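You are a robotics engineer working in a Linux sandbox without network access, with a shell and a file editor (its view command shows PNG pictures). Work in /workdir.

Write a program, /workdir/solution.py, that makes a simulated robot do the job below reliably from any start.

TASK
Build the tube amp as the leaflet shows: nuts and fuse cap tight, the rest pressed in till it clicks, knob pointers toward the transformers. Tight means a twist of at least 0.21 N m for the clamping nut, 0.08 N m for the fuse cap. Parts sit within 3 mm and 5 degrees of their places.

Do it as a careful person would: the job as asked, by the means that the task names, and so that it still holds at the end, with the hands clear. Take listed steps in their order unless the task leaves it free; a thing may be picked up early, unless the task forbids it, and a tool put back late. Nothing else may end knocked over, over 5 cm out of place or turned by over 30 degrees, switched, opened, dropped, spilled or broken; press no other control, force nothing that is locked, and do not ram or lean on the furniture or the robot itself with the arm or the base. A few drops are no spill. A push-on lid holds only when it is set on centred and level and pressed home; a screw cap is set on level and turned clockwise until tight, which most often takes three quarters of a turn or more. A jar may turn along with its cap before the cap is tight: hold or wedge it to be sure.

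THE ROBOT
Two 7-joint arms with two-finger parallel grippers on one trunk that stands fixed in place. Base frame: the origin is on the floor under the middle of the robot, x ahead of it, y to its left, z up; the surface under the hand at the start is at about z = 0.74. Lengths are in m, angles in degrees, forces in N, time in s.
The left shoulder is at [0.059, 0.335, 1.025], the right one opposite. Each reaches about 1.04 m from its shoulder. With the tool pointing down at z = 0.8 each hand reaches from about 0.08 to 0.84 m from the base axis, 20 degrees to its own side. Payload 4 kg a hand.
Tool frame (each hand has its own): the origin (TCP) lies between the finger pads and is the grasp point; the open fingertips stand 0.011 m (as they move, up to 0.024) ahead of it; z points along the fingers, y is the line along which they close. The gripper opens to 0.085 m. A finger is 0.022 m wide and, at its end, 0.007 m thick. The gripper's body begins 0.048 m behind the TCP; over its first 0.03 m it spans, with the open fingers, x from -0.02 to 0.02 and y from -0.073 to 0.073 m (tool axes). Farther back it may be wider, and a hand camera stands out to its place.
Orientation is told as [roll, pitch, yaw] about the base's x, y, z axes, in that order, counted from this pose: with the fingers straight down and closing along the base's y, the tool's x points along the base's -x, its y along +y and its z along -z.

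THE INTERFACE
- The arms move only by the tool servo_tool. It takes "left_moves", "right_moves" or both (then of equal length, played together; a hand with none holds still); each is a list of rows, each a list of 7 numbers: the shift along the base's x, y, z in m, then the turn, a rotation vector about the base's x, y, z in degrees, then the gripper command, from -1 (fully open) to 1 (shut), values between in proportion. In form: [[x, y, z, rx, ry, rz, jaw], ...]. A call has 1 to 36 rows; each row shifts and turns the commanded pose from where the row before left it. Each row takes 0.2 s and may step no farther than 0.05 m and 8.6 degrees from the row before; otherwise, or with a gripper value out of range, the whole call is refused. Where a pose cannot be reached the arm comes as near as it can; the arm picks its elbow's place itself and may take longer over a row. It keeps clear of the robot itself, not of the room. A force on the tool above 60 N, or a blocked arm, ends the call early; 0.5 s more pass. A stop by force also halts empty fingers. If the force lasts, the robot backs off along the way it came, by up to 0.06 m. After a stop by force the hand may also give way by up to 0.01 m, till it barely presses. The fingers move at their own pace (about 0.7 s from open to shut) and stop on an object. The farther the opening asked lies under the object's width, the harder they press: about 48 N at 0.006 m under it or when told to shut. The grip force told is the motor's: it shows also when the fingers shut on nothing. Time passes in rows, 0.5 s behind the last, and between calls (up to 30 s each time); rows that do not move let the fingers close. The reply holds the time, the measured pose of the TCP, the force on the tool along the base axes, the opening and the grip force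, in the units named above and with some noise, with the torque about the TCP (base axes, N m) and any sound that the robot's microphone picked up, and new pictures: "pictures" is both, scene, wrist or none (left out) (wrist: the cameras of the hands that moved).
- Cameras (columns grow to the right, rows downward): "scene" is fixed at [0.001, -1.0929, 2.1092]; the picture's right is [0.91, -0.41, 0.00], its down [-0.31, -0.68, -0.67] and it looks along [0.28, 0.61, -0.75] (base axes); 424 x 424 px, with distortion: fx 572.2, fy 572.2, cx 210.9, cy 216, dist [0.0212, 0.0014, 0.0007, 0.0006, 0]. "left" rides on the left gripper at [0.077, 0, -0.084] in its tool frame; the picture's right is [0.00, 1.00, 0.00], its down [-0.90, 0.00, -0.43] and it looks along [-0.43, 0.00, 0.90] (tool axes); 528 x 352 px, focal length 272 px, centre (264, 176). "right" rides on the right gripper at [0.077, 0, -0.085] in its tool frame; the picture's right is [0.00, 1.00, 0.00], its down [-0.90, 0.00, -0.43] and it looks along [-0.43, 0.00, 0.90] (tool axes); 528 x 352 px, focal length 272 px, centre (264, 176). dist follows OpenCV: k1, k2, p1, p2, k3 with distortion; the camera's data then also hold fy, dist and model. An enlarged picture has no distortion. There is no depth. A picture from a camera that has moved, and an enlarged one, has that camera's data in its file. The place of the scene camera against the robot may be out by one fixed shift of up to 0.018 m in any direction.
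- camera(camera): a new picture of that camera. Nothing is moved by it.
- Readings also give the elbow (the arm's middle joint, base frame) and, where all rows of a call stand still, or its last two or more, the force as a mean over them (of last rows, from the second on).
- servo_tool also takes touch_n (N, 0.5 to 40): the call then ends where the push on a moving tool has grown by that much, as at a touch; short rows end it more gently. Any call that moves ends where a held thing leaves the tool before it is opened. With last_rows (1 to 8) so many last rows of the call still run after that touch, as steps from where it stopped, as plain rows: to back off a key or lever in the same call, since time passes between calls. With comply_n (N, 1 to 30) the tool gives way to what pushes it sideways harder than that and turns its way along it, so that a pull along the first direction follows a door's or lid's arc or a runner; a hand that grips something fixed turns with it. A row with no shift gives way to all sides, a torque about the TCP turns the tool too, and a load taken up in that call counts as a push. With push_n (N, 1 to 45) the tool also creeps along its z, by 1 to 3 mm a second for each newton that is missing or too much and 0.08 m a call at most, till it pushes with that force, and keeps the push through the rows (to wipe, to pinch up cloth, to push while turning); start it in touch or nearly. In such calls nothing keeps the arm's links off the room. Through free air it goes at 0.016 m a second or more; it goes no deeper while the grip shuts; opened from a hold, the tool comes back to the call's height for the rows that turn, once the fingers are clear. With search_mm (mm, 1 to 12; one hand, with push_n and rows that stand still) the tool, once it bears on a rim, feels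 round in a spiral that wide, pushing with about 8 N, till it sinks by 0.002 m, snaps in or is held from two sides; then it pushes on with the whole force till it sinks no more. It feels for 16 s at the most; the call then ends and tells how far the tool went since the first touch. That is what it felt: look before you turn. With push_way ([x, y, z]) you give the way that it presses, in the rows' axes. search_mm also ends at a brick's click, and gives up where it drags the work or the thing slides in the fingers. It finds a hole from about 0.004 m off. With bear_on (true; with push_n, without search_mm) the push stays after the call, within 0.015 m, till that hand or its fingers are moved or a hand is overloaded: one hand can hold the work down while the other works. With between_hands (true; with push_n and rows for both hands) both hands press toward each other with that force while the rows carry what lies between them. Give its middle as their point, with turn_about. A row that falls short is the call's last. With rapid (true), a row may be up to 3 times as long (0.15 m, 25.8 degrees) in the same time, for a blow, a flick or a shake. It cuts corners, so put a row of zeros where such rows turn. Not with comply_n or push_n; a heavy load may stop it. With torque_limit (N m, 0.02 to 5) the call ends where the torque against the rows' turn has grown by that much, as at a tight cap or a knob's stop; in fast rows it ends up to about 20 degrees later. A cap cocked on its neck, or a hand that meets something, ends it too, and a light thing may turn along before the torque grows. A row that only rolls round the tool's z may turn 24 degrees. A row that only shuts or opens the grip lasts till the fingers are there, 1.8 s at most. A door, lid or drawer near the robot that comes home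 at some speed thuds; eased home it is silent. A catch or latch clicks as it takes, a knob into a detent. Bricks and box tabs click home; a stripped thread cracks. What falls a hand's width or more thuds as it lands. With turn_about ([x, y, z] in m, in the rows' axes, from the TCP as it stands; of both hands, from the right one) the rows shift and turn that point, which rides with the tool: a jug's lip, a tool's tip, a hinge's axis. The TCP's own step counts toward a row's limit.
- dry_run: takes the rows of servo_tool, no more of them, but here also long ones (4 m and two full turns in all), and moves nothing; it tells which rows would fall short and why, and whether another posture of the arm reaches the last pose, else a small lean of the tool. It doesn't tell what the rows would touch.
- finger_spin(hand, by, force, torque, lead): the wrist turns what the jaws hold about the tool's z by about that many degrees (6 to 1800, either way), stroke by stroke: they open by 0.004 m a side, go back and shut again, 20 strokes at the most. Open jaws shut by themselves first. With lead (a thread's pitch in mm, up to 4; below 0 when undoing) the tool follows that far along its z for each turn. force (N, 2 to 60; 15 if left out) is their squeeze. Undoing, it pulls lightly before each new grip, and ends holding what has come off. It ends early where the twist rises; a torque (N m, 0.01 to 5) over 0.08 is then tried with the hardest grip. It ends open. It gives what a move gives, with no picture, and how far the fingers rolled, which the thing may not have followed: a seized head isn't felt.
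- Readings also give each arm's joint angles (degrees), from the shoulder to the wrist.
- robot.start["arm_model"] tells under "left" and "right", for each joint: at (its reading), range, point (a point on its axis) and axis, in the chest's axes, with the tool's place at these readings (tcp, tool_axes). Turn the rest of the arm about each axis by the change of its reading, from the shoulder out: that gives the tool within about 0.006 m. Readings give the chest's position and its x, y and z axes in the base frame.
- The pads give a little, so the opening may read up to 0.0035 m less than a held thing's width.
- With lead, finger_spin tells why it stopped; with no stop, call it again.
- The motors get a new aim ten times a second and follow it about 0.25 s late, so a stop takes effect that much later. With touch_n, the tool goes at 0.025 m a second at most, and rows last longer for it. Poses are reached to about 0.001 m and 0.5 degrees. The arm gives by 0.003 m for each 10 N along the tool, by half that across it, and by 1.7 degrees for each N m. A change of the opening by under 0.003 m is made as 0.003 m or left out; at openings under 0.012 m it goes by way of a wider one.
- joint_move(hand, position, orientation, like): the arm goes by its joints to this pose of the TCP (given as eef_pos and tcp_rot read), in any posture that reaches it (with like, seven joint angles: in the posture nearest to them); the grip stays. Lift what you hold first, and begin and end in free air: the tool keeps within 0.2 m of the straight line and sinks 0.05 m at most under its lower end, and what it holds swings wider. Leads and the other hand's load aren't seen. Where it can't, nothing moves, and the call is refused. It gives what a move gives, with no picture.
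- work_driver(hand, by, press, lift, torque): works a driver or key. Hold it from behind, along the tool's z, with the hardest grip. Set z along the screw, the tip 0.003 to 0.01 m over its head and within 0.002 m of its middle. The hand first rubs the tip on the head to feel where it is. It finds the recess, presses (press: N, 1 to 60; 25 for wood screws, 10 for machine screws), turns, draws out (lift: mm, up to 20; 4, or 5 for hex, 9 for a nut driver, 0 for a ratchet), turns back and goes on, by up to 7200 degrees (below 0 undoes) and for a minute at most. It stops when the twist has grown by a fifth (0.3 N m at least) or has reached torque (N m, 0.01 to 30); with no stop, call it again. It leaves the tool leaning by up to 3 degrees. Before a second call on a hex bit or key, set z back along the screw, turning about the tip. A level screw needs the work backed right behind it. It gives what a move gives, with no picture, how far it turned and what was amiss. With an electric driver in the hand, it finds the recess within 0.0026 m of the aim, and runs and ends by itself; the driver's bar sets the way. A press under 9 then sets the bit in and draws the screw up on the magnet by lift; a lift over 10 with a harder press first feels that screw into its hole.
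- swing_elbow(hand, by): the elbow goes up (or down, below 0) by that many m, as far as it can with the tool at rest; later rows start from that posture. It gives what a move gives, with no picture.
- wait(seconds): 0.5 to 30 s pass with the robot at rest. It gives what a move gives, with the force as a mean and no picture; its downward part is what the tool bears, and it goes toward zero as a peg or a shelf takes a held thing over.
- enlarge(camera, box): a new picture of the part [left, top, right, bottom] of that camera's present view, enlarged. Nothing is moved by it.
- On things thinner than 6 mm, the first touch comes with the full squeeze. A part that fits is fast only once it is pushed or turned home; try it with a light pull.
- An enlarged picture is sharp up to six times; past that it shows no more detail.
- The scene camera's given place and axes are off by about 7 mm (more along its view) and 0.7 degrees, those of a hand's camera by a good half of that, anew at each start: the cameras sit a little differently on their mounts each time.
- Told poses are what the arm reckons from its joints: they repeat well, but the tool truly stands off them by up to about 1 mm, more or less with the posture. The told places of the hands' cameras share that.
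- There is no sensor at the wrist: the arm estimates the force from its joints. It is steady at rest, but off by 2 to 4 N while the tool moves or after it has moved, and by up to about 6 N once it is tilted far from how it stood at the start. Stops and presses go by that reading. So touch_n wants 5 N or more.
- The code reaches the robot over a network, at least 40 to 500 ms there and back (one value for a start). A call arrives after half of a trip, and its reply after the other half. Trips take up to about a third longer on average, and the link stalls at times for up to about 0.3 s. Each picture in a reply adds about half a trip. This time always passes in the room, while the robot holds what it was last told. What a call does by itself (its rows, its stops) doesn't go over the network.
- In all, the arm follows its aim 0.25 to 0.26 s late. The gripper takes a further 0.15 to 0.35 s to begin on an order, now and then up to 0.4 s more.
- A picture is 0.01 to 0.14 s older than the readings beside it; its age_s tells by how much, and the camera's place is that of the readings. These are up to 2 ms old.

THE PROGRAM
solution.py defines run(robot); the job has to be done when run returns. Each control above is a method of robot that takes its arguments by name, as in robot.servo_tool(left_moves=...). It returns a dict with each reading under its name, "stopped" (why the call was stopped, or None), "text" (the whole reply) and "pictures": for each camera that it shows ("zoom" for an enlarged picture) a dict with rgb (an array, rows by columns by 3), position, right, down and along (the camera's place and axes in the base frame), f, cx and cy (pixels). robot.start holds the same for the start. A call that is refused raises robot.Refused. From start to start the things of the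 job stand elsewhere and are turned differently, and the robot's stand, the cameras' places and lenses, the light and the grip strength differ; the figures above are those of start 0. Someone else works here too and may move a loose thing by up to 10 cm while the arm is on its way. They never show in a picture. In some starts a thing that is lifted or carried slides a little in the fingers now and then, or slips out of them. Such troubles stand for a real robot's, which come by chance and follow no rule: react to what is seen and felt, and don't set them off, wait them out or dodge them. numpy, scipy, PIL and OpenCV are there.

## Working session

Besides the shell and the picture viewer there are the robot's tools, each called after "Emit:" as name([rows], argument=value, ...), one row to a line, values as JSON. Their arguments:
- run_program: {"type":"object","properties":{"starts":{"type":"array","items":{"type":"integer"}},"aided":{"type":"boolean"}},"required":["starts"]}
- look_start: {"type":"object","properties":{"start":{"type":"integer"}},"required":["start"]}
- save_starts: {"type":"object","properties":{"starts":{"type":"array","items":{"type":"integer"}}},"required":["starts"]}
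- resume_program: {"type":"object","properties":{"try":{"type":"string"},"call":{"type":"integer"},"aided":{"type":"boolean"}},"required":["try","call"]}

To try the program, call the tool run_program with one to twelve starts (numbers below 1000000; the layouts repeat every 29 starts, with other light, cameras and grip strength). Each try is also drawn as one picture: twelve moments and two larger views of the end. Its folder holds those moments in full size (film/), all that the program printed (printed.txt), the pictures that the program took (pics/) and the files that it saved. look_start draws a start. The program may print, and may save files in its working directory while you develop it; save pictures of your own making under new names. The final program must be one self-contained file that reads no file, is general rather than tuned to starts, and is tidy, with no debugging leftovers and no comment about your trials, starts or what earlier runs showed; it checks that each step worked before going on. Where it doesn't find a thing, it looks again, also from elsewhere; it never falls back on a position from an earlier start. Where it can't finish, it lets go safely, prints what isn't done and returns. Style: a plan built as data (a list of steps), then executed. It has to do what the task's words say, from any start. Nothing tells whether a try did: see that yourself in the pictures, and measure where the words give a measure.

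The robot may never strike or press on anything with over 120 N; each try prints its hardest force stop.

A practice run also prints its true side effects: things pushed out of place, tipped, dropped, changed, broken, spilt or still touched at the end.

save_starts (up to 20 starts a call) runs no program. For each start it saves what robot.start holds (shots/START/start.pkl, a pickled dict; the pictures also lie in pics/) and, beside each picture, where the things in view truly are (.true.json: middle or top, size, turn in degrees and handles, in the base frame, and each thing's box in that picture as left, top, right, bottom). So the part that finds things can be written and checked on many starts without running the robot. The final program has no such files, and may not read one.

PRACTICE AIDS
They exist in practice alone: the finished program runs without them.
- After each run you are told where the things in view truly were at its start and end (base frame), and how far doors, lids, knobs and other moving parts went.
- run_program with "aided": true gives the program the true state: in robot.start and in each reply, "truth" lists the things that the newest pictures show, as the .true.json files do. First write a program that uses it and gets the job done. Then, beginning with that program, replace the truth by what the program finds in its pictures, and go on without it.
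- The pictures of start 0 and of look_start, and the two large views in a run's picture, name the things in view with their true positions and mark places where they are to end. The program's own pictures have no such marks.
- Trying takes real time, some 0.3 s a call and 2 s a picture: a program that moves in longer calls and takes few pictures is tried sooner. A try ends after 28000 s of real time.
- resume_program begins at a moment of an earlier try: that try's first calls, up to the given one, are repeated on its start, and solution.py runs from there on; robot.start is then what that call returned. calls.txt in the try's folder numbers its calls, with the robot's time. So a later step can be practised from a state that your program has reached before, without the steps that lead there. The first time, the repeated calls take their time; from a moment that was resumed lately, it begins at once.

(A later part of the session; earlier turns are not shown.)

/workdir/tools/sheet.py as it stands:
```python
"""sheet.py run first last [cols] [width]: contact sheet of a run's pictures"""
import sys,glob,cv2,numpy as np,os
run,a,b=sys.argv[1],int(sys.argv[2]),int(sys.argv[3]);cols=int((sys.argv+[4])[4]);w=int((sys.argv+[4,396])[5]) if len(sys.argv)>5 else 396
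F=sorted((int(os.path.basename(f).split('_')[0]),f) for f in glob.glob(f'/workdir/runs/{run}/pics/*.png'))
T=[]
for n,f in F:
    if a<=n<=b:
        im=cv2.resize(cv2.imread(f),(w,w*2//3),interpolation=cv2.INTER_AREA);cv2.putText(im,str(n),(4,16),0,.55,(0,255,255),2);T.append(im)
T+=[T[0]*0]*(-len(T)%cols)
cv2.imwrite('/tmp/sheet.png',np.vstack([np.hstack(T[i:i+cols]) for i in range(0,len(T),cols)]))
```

View /tmp/a.png

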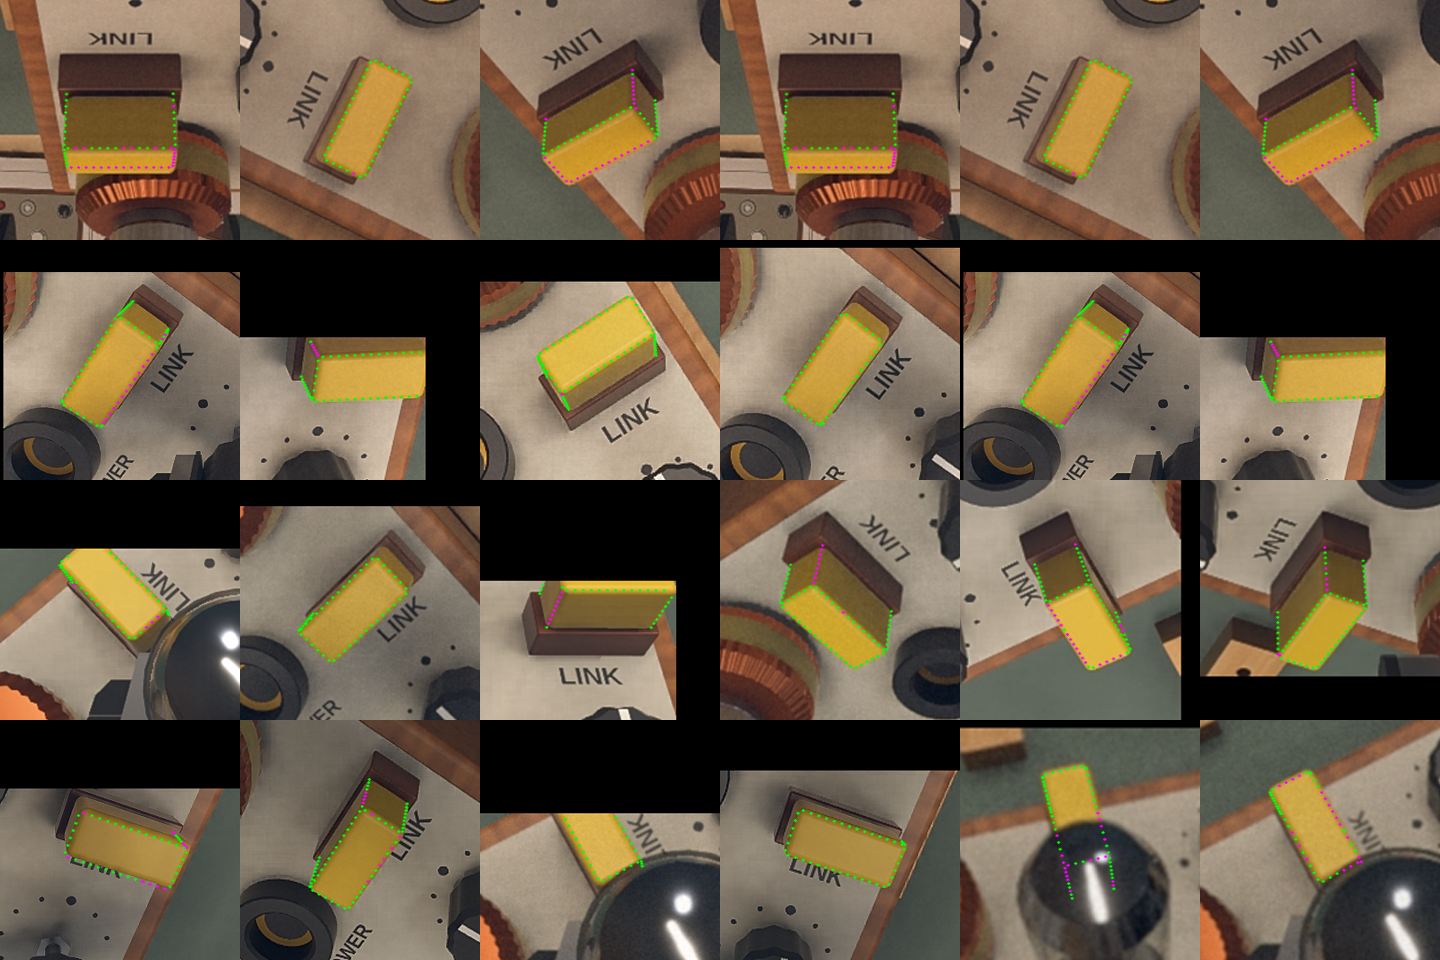

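```bash
cd /workdir && cat src/80_planner.py src/70_bench.py
```

```text
# ---------------------------------------------------------------- choosing grasps

RELEASE = 8 * MM                # how much wider than the part the fingers open to let go
DETOUR = 5                      # the cost of handling a part once more

# How far the tool may lean from the part's axis, by where the part is to go, and at what cost.
SEAT_LEANS = {0: 0, 15: 2.2, 30: 2.9, 45: 4, 60: 7}
LINK_LEANS = {**SEAT_LEANS, 35: 3.2, 40: 3.6, 52: 4.7}
STANDING_LEANS = {0: 0, 15: 0.1, 30: 0.3, 45: 0.6, 60: 1}
LYING_LEANS = {30: 2.3, 45: 0, 60: 0, 75: 0, 90: 0, 110: 0, 135: 0, 150: 2.3}


def backed(tool, distance):
    return tool.shifted(-distance * tool.z)


@functools.lru_cache(maxsize=None)
def hand_trail(opening):
    """The room that the hand needs on its straight way in or out, with some to spare at the far end."""
    spheres = hand_balls(opening)
    return np.vstack([bulk(spheres) - [0, 0, APPROACH * k / 5, 0] for k in range(1, 5)]
                     + [spheres + [0, 0, -APPROACH, 8 * MM]])


@dataclass(eq=False)
class Hold:
    """A way to have a part in the fingers; without a width, a way to touch it with them shut."""
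    tool: Pose              # in the part's frame
    width: float
    cost: float


@dataclass
class Move:
    """One handling of a part."""
    part: Part
    arm: Arm
    hold: Hold
    opening: float          # on the way to the grasp
    posture: np.ndarray     # at the start of that way
    goal: Pose              # of the part
    cost: float             # with all that has to follow
    final: bool = False


@functools.lru_cache(maxsize=None)
def pinches(kind, lean, face):
    """Where the pads can take a part by faces this wide (mm), the best first.

    Gives the height on its axis, its depth between the pads, a cost, and a number that like ones share.
    """
    low, high = kind.waist
    sine, cosine = np.sin(np.radians(lean)), np.cos(np.radians(lean))
    grid = np.mgrid[low - 8:high + 9, -8:16] if lean else np.mgrid[high:high + 0.5, 4:26]
    height, depth = grid.reshape(2, -1, 1)
    across, along = np.mgrid[-face / 2:face / 2:5j if face else 1j, low + 0.25:high:0.5].reshape(2, -1)
    back = depth + (along - height) * cosine + across * sine
    touched = (abs((along - height) * sine - across * cosine) < 10.5) & (back > 0.7) & (back < 30)
    length, shares = touched.mean(1) * (high - low), touched / (touched.sum(1)[:, None] + 1e-9)
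    off_middle = shares @ along - (low + high) / 2
    cost = (np.maximum(0, min(18, high - low) - length) / 5) ** 2 + abs(off_middle * sine) / 30
    cost += abs((shares * back).sum(1) - 11) / 10
    order = [k for k in cost.argsort() if length[k] >= min(4, 0.4 * kind.widths[0])]
    family = depth[order, 0] // 3 * 100 + np.rint(off_middle[order] / (1 if face else 9))
    return height[order, 0] * MM, depth[order, 0] * MM, cost[order], family


def side_holds(part, leans, foot=-np.inf):
    """The ways to take a part by its sides, with the fingers above the height foot on its axis."""
    kind, up = part.kind, part.pose.R.T @ Z
    if kind is LINK:
        rolls = [(90 * k, kind.widths[k % 2], kind.widths[1 - k % 2]) for k in range(4)]
    else:
        rolls = [(np.degrees(np.arctan2(up[1], up[0])) + roll, kind.widths[0], 0)
                 for roll in range(0, 360, 15)]
    floor = (kind.skin[:, :3] @ up).min()
    for (roll, width, face), lean in itertools.product(rolls, {*leans, *(-lean for lean in leans)}):
        attitude = turn(Z, roll) @ turn(Y, lean) @ DOWN
        skew, tilt = np.degrees([np.arcsin(abs(attitude[:, 1] @ up) * 0.9999),
                                 np.arccos(-attitude[:, 2] @ up * 0.9999)])
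        if tilt > 63 or skew > (47 if lean == 0 else 8 if kind is FUSE else 32):
            continue
        heights, depths, costs, families = pinches(kind, abs(lean), face)
        tips = np.outer(heights, Z) + np.outer(depths, attitude[:, 2])
        extent = attitude[:, :2] * [PAD_HALF_WIDTH, (width / 2 + 7) * MM]
        room = np.minimum(tips @ up - abs(up @ extent).sum() - floor,
                          tips[:, 2] - abs(Z @ extent).sum() - foot)
        clear = np.flatnonzero(room > 0.9 * MM)
        for k in clear[np.unique(families[clear], return_index=True)[1]]:
            cost = costs[k] + leans[abs(lean)] + (tilt / 60) ** 2 + (skew / 25) ** 2 * (lean != 0)
            yield Hold(Pose(tips[k] - attitude[:, 2] * fingertip(width * MM), attitude), width * MM, cost)


def end_holds(part):
    """The ways to take a lying part by its two ends."""
    kind, up = part.kind, part.pose.R.T @ Z
    length, floor = kind.top - kind.bottom, (kind.skin[:, :3] @ up).min()
    if length > FULL_OPENING - 0.015 or abs(up[2]) > 0.4:
        return
    if kind is LINK:
        ways = [way for way in (X, Y, -X, -Y) if way @ up > 0.7]
    else:
        ways = [turn(Z, roll) @ unit(up * [1, 1, 0]) for roll in range(-30, 31, 5)]
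    for way, side, spare in itertools.product(ways, (-1, 1), (0, 1.2)):
        attitude = axes(-way, side * np.cross(way, Z))
        depth = min(-floor - 1.5 * MM - PAD_HALF_WIDTH * abs(attitude[:, 0] @ up), 8 * MM) - spare * MM
        yield Hold(Pose(way * (fingertip(length) - depth), attitude), length, 3 + spare + angle(way, up) / 30)


class Planner:
    """Finds the next move of a loose part on its way to its seat.

    To look ahead, it asks a planner for the part as it would lie then; absent are the parts that
    would no longer be in their places.
    """

    def __init__(self, bench, part, step, absent=(), known=None):
        self.bench, self.part, self.step, self.absent = bench, part, step, (*absent, part)
        self.kind = part.kind
        self.known = {} if known is None else known
        self.tries = 0

    def cached(self, function, *inputs):
        """The result of a method that does not depend on where the part lies."""
        key = (function.__name__, *((np.round(x.p, 4).tobytes(), (np.round(x.R, 2) + 0).tobytes())
                                    if isinstance(x, Pose) else x for x in inputs))
            self.known[key] = function(*inputs)

    def scene(self):
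        """The obstacles that stand fast, and all of them."""
        return self.bench.obstacles(self.bench.loose), self.bench.obstacles(self.absent)

    def touchy(self):
        """The mounted parts that pop out at a light touch from the side."""
        return [Group([(part.kind.body, part.pose)]) for part in self.bench.mounted
                if part.kind in PRESSED and part.kind.top > 0.02]

    def crowding(self, tool, width, opening):
        """A cost for how little room the hand has; it may brush a loose part, but nothing else."""
        fixed, obstacles = self.cached(self.scene)
        spheres = np.array([carried(hand_balls(round(gap, 3)), tool) for gap in (width, opening)])
        if (clearance(fixed, spheres, 2 * MM).min() < 0.7 * MM
                or clearance(obstacles, carried(hand_trail(round(opening, 3)), tool), 2 * MM) < 1.5 * MM):
            return np.inf
        gap = min(clearance(obstacles, spheres[1] + [0, 0, 4 * MM, 0], 5 * MM),
                  clearance(obstacles, spheres[1], 2 * MM) + 3 * MM,
                  *(clearance(tall, bulk(spheres[1]), 9 * MM) - 4 * MM for tall in self.cached(self.touchy)))
        return ((5 * MM - gap) / (2 * MM)) ** 2 + self.bench.bad_luck(tool) if gap > -4 * MM else np.inf

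    def way_in(self, tool, width):
        """The best opening on the way to a grasp, with its cost."""
        own = carried(hand_balls(round(width + 0.01, 3)), self.part.pose.inverse() @ tool)
        if clearance(solids(self.kind.body), bulk(own)) < 3 * MM:
            return np.inf, None
        options = []
        for spare, cost in ((12 * MM, 0), (6 * MM, 1.5)):
            options.append((cost + self.cached(self.crowding, tool, width, width + spare), width + spare))
            if options[0][0] < 1.5:
                break
        return min(options)

    def pick_postures(self, tool, arm):
        tools = [backed(tool, APPROACH), tool, tool.shifted(LIFT * Z)]
        return self.bench.postures(arm, tools, self.cached(self.bench.room, arm))

    def place_postures(self, tool, arm, rise):
        tools = [tool.shifted(rise * Z), tool, backed(tool, RETREAT)]
        return self.bench.postures(arm, tools, self.cached(self.bench.room, arm))

    def reaching(self, arm, grasp):
        """An arm's best posture for a grasp, with its cost."""
        active = arm is self.bench.active
        options = self.cached(self.pick_postures, grasp, arm)
        posture, effort = self.bench.nearest(options, arm.joints if active else PARKED)
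        return posture, effort + 1.5 * (not active)

    def placing(self, arm, hold, goals, start, bound=np.inf, ways=0):
        """The best of the goals for a held part: its cost and the part's pose."""
        best, least = (bound, None), DETOUR + 2 if ways else 0
        for extra, goal in goals:
            extra += least
            if extra + 0.5 >= best[0] or best[1] and self.tries > 100:
                continue
            tool, rise = goal @ hold.tool, self.bench.rise(self.kind, goal)
            options = self.cached(self.place_postures, arm.linkage.rounded(tool), arm, rise)
            cost = extra + self.bench.nearest(options, start)[1]
            if cost < best[0]:
                cost += self.cached(self.crowding, tool, hold.width, hold.width + RELEASE)
            if cost < best[0] and ways:
                alike = goal if self.kind is LINK else Pose(goal.p, axes(goal.z))
                cost += max(self.cached(self.to_go, alike, ways) - least, 0)
            if cost < best[0] and len(self.place_postures(tool, arm, rise)[0]):
                best = cost, goal
        return best

    def to_go(self, pose, ways):
        """What it costs to bring the part from pose to its seat, by the first so many ways."""
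        self.tries += 5
        planner = Planner(self.bench, Part(self.kind, pose), self.step, self.absent, self.known)
        move = planner.next_move(ways)
        return DETOUR + move.cost if move else np.inf

    def best_move(self, holds, goals_for, bound, ways=0):
        """The best move that takes the part to one of goals_for(hold), if one costs less than bound."""
        best, self.tries, least = None, 0, 1 + (DETOUR + 2) * (ways > 0)
        for hold in sorted(holds, key=lambda hold: hold.cost):
            if hold.cost + least > bound or best and self.tries > 60:
                break
            grasp = self.part.pose @ hold.tool
            for arm in self.bench.arms:
                posture, effort = self.reaching(arm, grasp)
                if hold.cost + effort + least < bound:
                    crowded, opening = self.way_in(grasp, hold.width)
                    cost = hold.cost + effort + crowded
                    if cost + least < bound:
                        self.tries += 1
                        rest, goal = self.placing(arm, hold, goals_for(hold), posture, bound - cost, ways)
                        if goal:
                            best = Move(self.part, arm, hold, opening, posture, goal, cost + rest)
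                            bound = best.cost
        return best

    def foot(self):
        """How far down the upright part's axis the fingers may reach."""
        return max(self.kind.bottom, (self.kind.waist[0] - 4.5) * MM)

    def seats(self, hold):
        """The poses in which the part may be left in its socket."""
        seat, symmetry = self.bench.frame @ self.step.seat, self.kind.symmetry
        roll = np.degrees(np.arctan2(-hold.tool.R[0, 1], hold.tool.R[1, 1]))
        spins = np.arange(0, 360, 360 / symmetry) if symmetry else np.arange(0, 360, 15) - roll
        return [(7 * bool(slack), seat @ Pose(slack * MM * Z, turn(Z, spin)))
                for slack in {0, self.step.slack} for spin in spins]

    def spots(self):
        """Free places on the mat, each with a cost."""
        bench, reach = self.bench, self.kind.body.reach
        grid = bench.frame.outer(np.mgrid[-0.145:0.09:0.015, -0.31:0.32:0.015, -0.04:0:1].reshape(3, -1).T)
        things = Group([(bench.fixtures(), Pose())]
                       + [(part.kind.body, part.pose) for part in bench.loose if part not in self.absent])
        gaps = things.distance(grid, reach + 0.035) - reach
        costs = (0.035 - gaps) * 60 + 2 * np.linalg.norm(grid - self.part.pose.p, axis=1)
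        costs += 3 * abs(grid[:, 1]) + np.where(gaps < 0.004, np.inf, 0)
        for arm in bench.arms:
            costs += np.maximum(0.32 - np.linalg.norm((grid - arm.linkage.shoulder)[:, :2], axis=1), 0) * 40
        found = []
        while len(found) < 7 and costs.min() < np.inf:
            best = grid[costs.argmin()]
            found.append((costs.min(), best + Z * (bench.frame.p[2] + MAT_LEVEL - best[2])))
            costs[np.linalg.norm(grid - best, axis=1) < 0.11] = np.inf
        return found

    def rests(self, up, ahead):
        """Poses on free places of the mat, with this direction of the part's frame upward."""
        height = -(self.kind.skin[:, :3] @ up).min()
        attitudes = [turn(Z, yaw) @ axes(up, ahead).T for yaw in range(0, 360, 30)]
        return [(cost, Pose(spot + Z * height, attitude))
                for cost, spot in self.cached(self.spots) for attitude in attitudes]

    def standing(self, hold):
        return self.rests(Z, hold.tool.R[:, 1] + hold.tool.R[:, 0] * 1e-3)

    def lying(self, hold):
        _, closing, down = hold.tool.R.T
        up = np.cross(closing, Z) if abs(closing[2]) < 0.5 else down * [1, 1, 0]
        return self.rests(unit(up if up @ down < 0 else -up), Z)

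    def resting_place(self, arm):
        """Where an arm can set down the part as it holds it."""
        hold = Hold(arm.load.pose.inverse(), arm.load_width, 0)
        ways = [self.lying, self.standing] if self.kind in SLENDER else [self.standing, self.lying]
        for way in ways:
            if goal := self.placing(arm, hold, way(hold), arm.joints)[1]:
                return goal
        raise Trouble("there is no place to set it down")

    def seat(self, bound):
        leans = {0: 0} if self.step.action == "screw" else LINK_LEANS if self.kind is LINK else SEAT_LEANS
        holds = side_holds(self.part, leans, self.foot() - self.step.slack * MM)
        move = self.best_move(holds, self.seats, bound)
        return move and replace(move, final=True)

    def stand_up(self, bound, ways=1):
        holds = side_holds(self.part, STANDING_LEANS, self.foot())
        return None if self.kind is LINK else self.best_move(holds, self.standing, bound, ways)

    def lay_down(self, bound, ways=2):
        holds = [*side_holds(self.part, LYING_LEANS), *end_holds(self.part)]
        return self.best_move(holds, self.lying, bound, ways)

    def nudge(self, bound):
        """Rolls or drags the part away from what it lies against, under the shut fingertips."""
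        pose, rolls, best = self.part.pose, self.part.rolls, None
        skin = carried(self.kind.skin, pose)
        top = np.append(pose.outer(np.mean(self.kind.waist) * MM * Z)[:2], skin[:, 2].max())
        if rolls:
            shifts = np.outer([11, -11, 15, -15, 8, -8], unit(np.cross(Z, pose.z)) * MM)
        else:
            shifts = [turn(Z, bearing) @ X * 16 * MM for bearing in range(0, 360, 45)]
        for shift in shifts:
            if clearance(self.cached(self.scene)[1], carried(skin, Pose(shift + 4 * MM * Z))) < 0.5 * MM:
                continue
            tilts = [np.eye(3)] + [turn(axis, tilt) for axis in (X, Y) for tilt in (-40, -20, 20, 40)]
            for tilt, side, arm in itertools.product(tilts, (-1, 1), self.bench.arms):
                tool = touching(top - rolls * shift / 2, axes(-Z, side * shift) @ tilt)
                posture, cost = self.reaching(arm, tool)
                cost += 0 if rolls else DETOUR
                if cost + 2 * DETOUR < bound:
                    cost += max(self.crowding(tool.shifted(k * shift), 0, 0) for k in (0, 1 + rolls))
                if cost + 2 * DETOUR < bound:
                    cost += angle(tool.z, -Z) / 15 + self.cached(self.to_go, pose.shifted(shift), 3)
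                    if cost < bound:
                        hold = Hold(pose.inverse() @ tool, 0, 0)
                        best, bound = Move(self.part, arm, hold, 0, posture, pose.shifted(shift), cost), cost
        return best

    def make_room(self, bound):
        """Puts a part aside that lies too near to this one."""
        skin = carried(self.kind.skin, self.part.pose)
        gaps = {other: clearance(Group([(other.kind.body, other.pose)]), skin)
                for other in self.bench.loose if other not in self.absent}
        near = sorted((other for other in gaps if gaps[other] < 0.015), key=gaps.get)
        freed = near and Planner(self.bench, self.part, self.step, near).next_move(4, bound - DETOUR)
        for other in near if freed else []:
            planner, spare = Planner(self.bench, other, None), bound - DETOUR - freed.cost
            lies_well = other.kind in SLENDER and abs(other.pose.z[2]) < 0.7
            move = (planner.lay_down if lies_well else planner.stand_up)(spare, ways=0)
            if move:
                return replace(move, cost=move.cost + DETOUR + freed.cost)
        return None

    def next_move(self, ways=5, bound=70):
        """The first move of the cheapest series; each way may be followed by those before it."""
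        best = None
        for way, good_enough, limit in [(self.seat, 0, 30), (self.stand_up, 11, 45), (self.lay_down, 19, 60),
                                        (self.nudge, 22, 70), (self.make_room, 16, 70)][:ways]:
            if bound > good_enough:
                best = way(min(bound, limit)) or best
                bound = best.cost if best else bound
        return best
# ---------------------------------------------------------------- the bench, and ways through it

PARKED = np.array([0.0, -15, 0, 60, 0, 60, 0])      # the posture of the arm that is not at work
APPROACH, LIFT, RETREAT = 0.08, 0.07, 0.06          # the straight ways to a part, up with it and back
ROBOT_STAND = solids(Box((-200, -450, -600), (130, 450, -270)), Box((-120, -60, -300), (40, 60, 800)),
                     *(Box((5, y - 55, -300), (115, y + 55, 60)) for y in (-330, 330)))


class Bench:
    """What is known of the room, with the two arms in it. One arm works at a time."""

    def __init__(self, robot):
        self.arms = [Arm(robot, "left"), Arm(robot, "right")]
        self.chest = Pose(robot.start["chest position"])
        self.active = None
        self.frame = Pose([0.45, -0.1, 0.8])        # a wary guess, till the chassis is found
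        self.leaflet = None
        self.loose, self.mounted = [], []
        self.failed = []                            # tool poses that did not work in this step

    def other(self, arm):
        return self.arms[self.arms[0] is arm]

    def heard(self, sound):
        """How often a sound was heard since the last part was mounted."""
        return sum(arm.sounds.count(sound) for arm in self.arms)

    def clicks(self):
        """How many more parts are clicked home than count as mounted."""
        return self.heard("snap") - self.heard("pop")

    def missing(self, kind):
        """How many more parts of a kind the plan needs than are known."""
        return NEEDED.count(kind) - sum(part.kind is kind for part in self.loose + self.mounted)

    def note_mounted(self, part):
        self.loose = [other for other in self.loose if not overlap(other, part)]
        self.mounted.append(part)
        for arm in self.arms:
            arm.sounds.clear()

    def surroundings(self):
        if self.leaflet is None:
            stands = [self.frame @ place(150, y, -60) for y in (-140, 140)]
        else:
            stands = [self.leaflet]
        return Group([(thing, self.frame) for thing in (FLOORS, SURROUNDINGS, CLOTH)]
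                     + [(ROBOT_STAND, self.chest)]
                     + [(LEAFLET_STAND, stand @ Pose(R=LEAFLET_LEAN)) for stand in stands])

    def fixtures(self):
        """The chassis with what is mounted on it, and the racks."""
        return Group([(CHASSIS, self.frame), (FITTINGS, self.frame)]
                     + [(part.kind.body, part.pose) for part in self.mounted])

    def obstacles(self, without=()):
        """All that a hand can meet."""
        return Group([(self.surroundings(), Pose()), (self.fixtures(), Pose())]
                     + [(part.kind.body, part.pose) for part in self.loose if part not in without])

    @contextlib.contextmanager
    def trying(self, *tools):
        """Remembers these tool poses if something goes wrong."""
        try:
            yield
        except Trouble:
            self.failed += tools
            raise

    def bad_luck(self, tool):
        """A cost for a tool pose that is like one at which something went wrong."""
        return sum(8 * np.exp(-np.sum((failed.R - tool.R) ** 2) / 0.6) for failed in self.failed
                   if np.linalg.norm(failed.p - tool.p) < 0.025)

    def rise(self, kind, goal):
        """How far above its goal a part is brought, so that it clears what stands around."""
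        if goal.p[2] + kind.bottom < self.frame.p[2] - 0.02:
            return LIFT
        top = max([part.pose.p[2] + part.kind.top for part in self.mounted] + [self.frame.p[2] + 0.037])
        return round(top + 0.02 - goal.p[2] - kind.bottom, 3)

    def room(self, arm, other_posture=PARKED):
        """All that an arm's links can meet."""
        linkage, posture = self.other(arm).linkage, other_posture[None]
        hand = carried(BODY_BALLS[BODY_BALLS[:, 3] > 0.02], linkage.tools(posture)[0])
        spheres = np.vstack([linkage.balls(posture)[0], hand])
        return Group([(self.surroundings(), Pose())] + [(Ball(r), Pose(p)) for *p, r in spheres])

    @staticmethod
    def postures(arm, tools, room):
        """Postures at the first tool pose from which the others are in easy reach, with costs."""
        families = [arm.linkage.postures(tool) for tool in tools]
        if any(family is None for family in families):
            return np.zeros((0, 7)), np.zeros(0)
        families = np.array(families)
        spheres = arm.linkage.balls(families[:, :len(SWIVELS)].reshape(-1, 7))
        spheres = spheres.reshape(len(tools), len(SWIVELS), -1, 4)
        hands = np.array([tool.outer(-0.1 * Z) for tool in tools])[:, None, None]
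        to_hand = np.linalg.norm(spheres[:, :, :2, :3] - hands, axis=3).min(2) - 0.15
        gaps = np.tile(np.minimum(clearance(room, spheres, 0.05), to_hand).min(0), 2)
        change = abs(families - families[0]).max((0, 2))
        costs = np.max([Linkage.strain(family) for family in families], 0)
        costs += np.where(gaps > 0.015, (0.05 - gaps) * 50, np.inf)
        costs += np.where(change < 50, np.maximum(change - 25, 0) / 15, np.inf)
        return families[0][costs < np.inf], costs[costs < np.inf]

    @staticmethod
    def nearest(options, start):
        """The best of those postures for an arm that comes from start, with its cost."""
        postures, costs = options
        if len(costs) == 0:
            return None, np.inf
        change = abs(postures - start)
        costs = costs + change.max(1) / 150 + change[:, :6].sum(1) / 400
        return postures[costs.argmin()], costs.min()

    def route(self, arm, obstacles, room, margin, start, goal, error=np.zeros(3), detours=3):
        """Postures that lead from start to goal, clear by that margin; None if none are found.

        error is how far the tool truly is from where the linkage puts it at start.
        """
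        shares = np.linspace(0, 1, int(abs(goal - start).max() / 2.5) + 3)[:, None]
        path = start + (goal - start) * shares
        tools = [tool.shifted(error * (1 - s)) for tool, s in zip(arm.linkage.tools(path), shares)]
        hand = arm.balls()
        gaps = np.minimum(clearance(obstacles, np.array([carried(hand, tool) for tool in tools])),
                          clearance(room, arm.linkage.balls(path)))
        places = np.array([tool.p for tool in tools])
        ends = [gaps[k] + 0.2 * np.linalg.norm(places - places[k], axis=1) for k in (0, -1)]
        lack = np.minimum(np.minimum(*ends), margin) - 2 * MM - gaps
        if lack.max() <= 0:
            bow = np.linalg.norm(places - places[0] - (places[-1] - places[0]) * shares, axis=1)
            if bow.max() < 0.14 and places[:, 2].min() > places[[0, -1], 2].min() - 0.03:
                return [goal]
            vias, detours = [path[len(path) // 2]], detours + 1
        elif detours:
            k = lack.argmax()
            away = np.clip(self.frame.p + [-0.08, 0, 0] - places[k], -0.1, 0.1) * [1, 1, 0]
            vias = [self.nearest(self.postures(arm, [tools[k].shifted(shift)], room), path[k])[0]
                    for shift in (0.08 * Z, away + 0.15 * Z, away + 0.04 * Z)]
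        else:
            return None
        for via in vias:
            if via is None or clearance(obstacles, carried(hand, arm.linkage.tools(via[None])[0])) < 0.01:
                continue
            there = self.route(arm, obstacles, room, margin, start, via, error, detours - 1)
            onward = there and self.route(arm, obstacles, room, margin, via, goal, detours=detours - 1)
            if onward:
                return there + onward
        return None

    def follow(self, arm, goal, posture, roundabout=False):
        """Takes an arm to a posture along a clear route."""
        room = self.room(arm, self.other(arm).joints)
        obstacles = Group([(self.obstacles(), Pose())]
                          + [member for member in room.members if isinstance(member[0], Ball)])
        error = arm.tool.p - arm.linkage.tools(arm.joints[None])[0].p
        high = np.append(PARKED[:6], (arm.joints[6] + posture[6]) / 2)
        for margin in (0.025, 0.01):
            find = functools.partial(self.route, arm, obstacles, room, margin)
            route = None if roundabout else find(arm.joints, posture, error)
            if not route and (up := find(arm.joints, high, error)) and (down := find(high, posture)):
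                route, roundabout = up + down, True
            if route:
                break
        else:
            raise Refusal(f"there is no clear way for the {arm.side} arm")
        try:
            for via in route[:-1]:
                arm.swing(arm.linkage.tools(via[None])[0], via)
            arm.swing(goal, posture)
        except Refusal:
            if roundabout:
                raise
            self.follow(arm, goal, posture, roundabout=True)

    def park(self, arm):
        if abs(arm.joints - PARKED)[[1, 3, 5]].max() > 12:
            posture = np.append(PARKED[:6], np.clip(arm.joints[6], -150, 150))
            self.follow(arm, arm.linkage.tools(posture[None])[0], posture)

    def travel(self, arm, tools, posture=None):
        """Takes an arm to the first tool pose, in a posture that serves for the others too."""
        self.park(self.other(arm))
        self.active = arm
        if posture is None:
            posture, _ = self.nearest(self.postures(arm, tools, self.room(arm)), arm.joints)
        with self.trying(*tools[:2]):
            if posture is None:
                raise Refusal(f"that is out of the {arm.side} arm's reach")
            self.follow(arm, tools[0], posture)
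```

```bash
cd /workdir && python3 tools/sheet.py 024_start1023 590 740 6 264; cp /tmp/sheet.png /tmp/s1.png; python3 tools/sheet.py 024_start1026 530 680 6 264; cp /tmp/sheet.png /tmp/s2.png; for r in 1023 1026; do echo $r; sed -n 500,640p runs/024_start$r/calls.txt | sed 's/ s servo_tool/S/; s/ s joint_move/J/; s/ s enlarge/E/; s/ s wait/W/' | tr '\n' ';'; echo; done
```

```text
1023
500 1203.9J;501 1206.0S;502 1206.1E;503 1206.9E;504 1209.0S;505 1210.5S;506 1211.7S;507 1212.8W;508 1214.7S;509 1215.8W;510 1215.9E;511 1218.1J;512 1219.2W;513 1219.2E;514 1221.4J;515 1222.8S;516 1224.2S;517 1226.0S;518 1227.3S;519 1228.7S;520 1230.1S;521 1232.1S;522 1233.1S;523 1240.1J;524 1241.2W;525 1241.3E;526 1247.2J;527 1248.2W;528 1248.3E;529 1248.5E;530 1248.6E;531 1256.8J;532 1257.9W;533 1257.9E;534 1260.4J;535 1261.5W;536 1261.6E;537 1261.7E;538 1268.1J;539 1269.2W;540 1269.3E;541 1271.7J;542 1272.8W;543 1272.9E;544 1276.2J;545 1277.3W;546 1277.4E;547 1280.6J;548 1281.7W;549 1281.8E;550 1281.9E;551 1284.5J;552 1285.5W;553 1285.6E;554 1285.8E;555 1290.0J;556 1291.1W;557 1291.2E;558 1291.3E;559 1295.8J;560 1296.9W;561 1297.0E;562 1297.1E;563 1299.1J;564 1300.2W;565 1300.3E;566 1300.4E;567 1306.2J;568 1307.3W;569 1307.4E;570 1311.0J;571 1312.1W;572 1312.2E;573 1312.3E;574 1314.1J;575 1315.2W;576 1315.3E;577 1315.4E;578 1320.8J;579 1321.9W;580 1321.9E;581 1322.1E;582 1328.5J;583 1329.6W;584 1329.7E;585 1331.6J;586 1332.7W;587 1332.8E;588 1334.8J;589 1335.9W;590 1336.0E;591 1337.8J;592 1338.8W;593 1338.9E;594 1342.7J;595 1343.8W;596 1343.9E;597 1345.6J;598 1346.6W;599 1346.7E;600 1346.9E;601 1349.2J;602 1350.2W;603 1350.3E;604 1353.4J;605 1354.5W;606 1354.5E;607 1354.7E;608 1354.8E;609 1354.9E;610 1355.1E;611 1357.0J;612 1358.1W;613 1358.2E;614 1361.5J;615 1362.5W;616 1362.6E;617 1375.1J;618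 1376.2W;619 1376.2E;620 1381.0J;621 1390.1J;622 1391.2W;623 1391.2E;624 1391.4E;625 1391.5E;626 1396.1J;627 1397.2W;628 1397.3E;629 1401.2J;630 1402.2W;631 1402.3E;632 1404.6J;633 1405.7W;634 1405.8E;635 1408.3J;636 1409.4W;637 1409.5E;638 1411.4J;639 1412.5W;640 1412.5E;
1026
500 1242.3S;501 1243.5W;502 1245.3S;503 1246.5S;504 1248.0J;505 1249.7J;506 1251.9S;507 1252.0E;508 1252.9E;509 1255.0S;510 1256.6S;511 1257.8S;512 1259.0W;513 1260.8S;514 1262.0W;515 1262.1E;516 1264.3J;517 1265.4W;518 1265.6E;519 1268.0J;520 1269.2S;521 1270.6S;522 1272.2S;523 1273.7S;524 1275.1S;525 1276.8S;526 1277.8S;527 1280.0J;528 1281.1W;529 1281.2E;530 1285.3J;531 1286.5W;532 1286.6E;533 1303.2J;534 1304.6S;535 1304.7E;536 1306.3S;537 1309.1S;538 1311.1S;539 1312.2W;540 1314.1S;541 1315.3S;542 1318.0J;543 1322.9J;544 1325.1S;545 1325.3E;546 1326.2E;547 1328.3S;548 1329.7S;549 1331.2S;550 1332.2S;551 1333.4S;552 1334.6W;553 1336.6S;554 1337.7W;555 1337.9E;556 1342.1J;557 1343.2W;558 1343.5E;559 1345.5J;560 1346.7S;561 1348.1S;562 1350.4S;563 1351.6S;564 1352.7W;565 1354.2S;566 1355.7S;567 1357.1S;568 1359.2S;569 1360.4S;570 1361.5W;571 1363.0S;572 1364.5J;573 1366.5J;574 1367.7W;575 1367.8E;576 1370.5J;577 1371.6W;578 1371.7E;579 1376.1J;580 1377.3S;581 1377.4E;582 1379.2S;583 1382.1S;584 1383.8S;585 1384.9W;586 1386.8S;587 1388.0S;588 1392.3J;589 1394.7S;590 1394.8E;591 1396.1E;592 1398.2S;593 1399.9S;594 1401.6S;595 1403.0S;596 1404.3S;597 1405.4W;598 1407.3S;599 1408.4W;600 1408.5E;601 1411.1J;602 1412.2W;603 1412.3E;604 1415.1J;605 1416.5S;606 1418.0S;607 1419.6S;608 1421.2S;609 1422.9S;610 1424.7S;611 1425.8S;612 1428.1J;613 1429.4J;614 1430.5W;615 1430.7E;616 1435.1J;617 1436.3W;618 1436.4E;619 1439.9J;620 1441.5S;621 1441.7E;622 1443.3S;623 1446.1S;624 1447.4S;625 1448.5W;626 1450.3S;627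 1451.5S;628 1454.2J;629 1456.4S;630 1456.5E;631 1457.7E;632 1459.8S;633 1461.2S;634 1462.6S;635 1463.6S;636 1465.0S;637 1466.3S;638 1467.6S;639 1468.6S;640 1469.7W;
```

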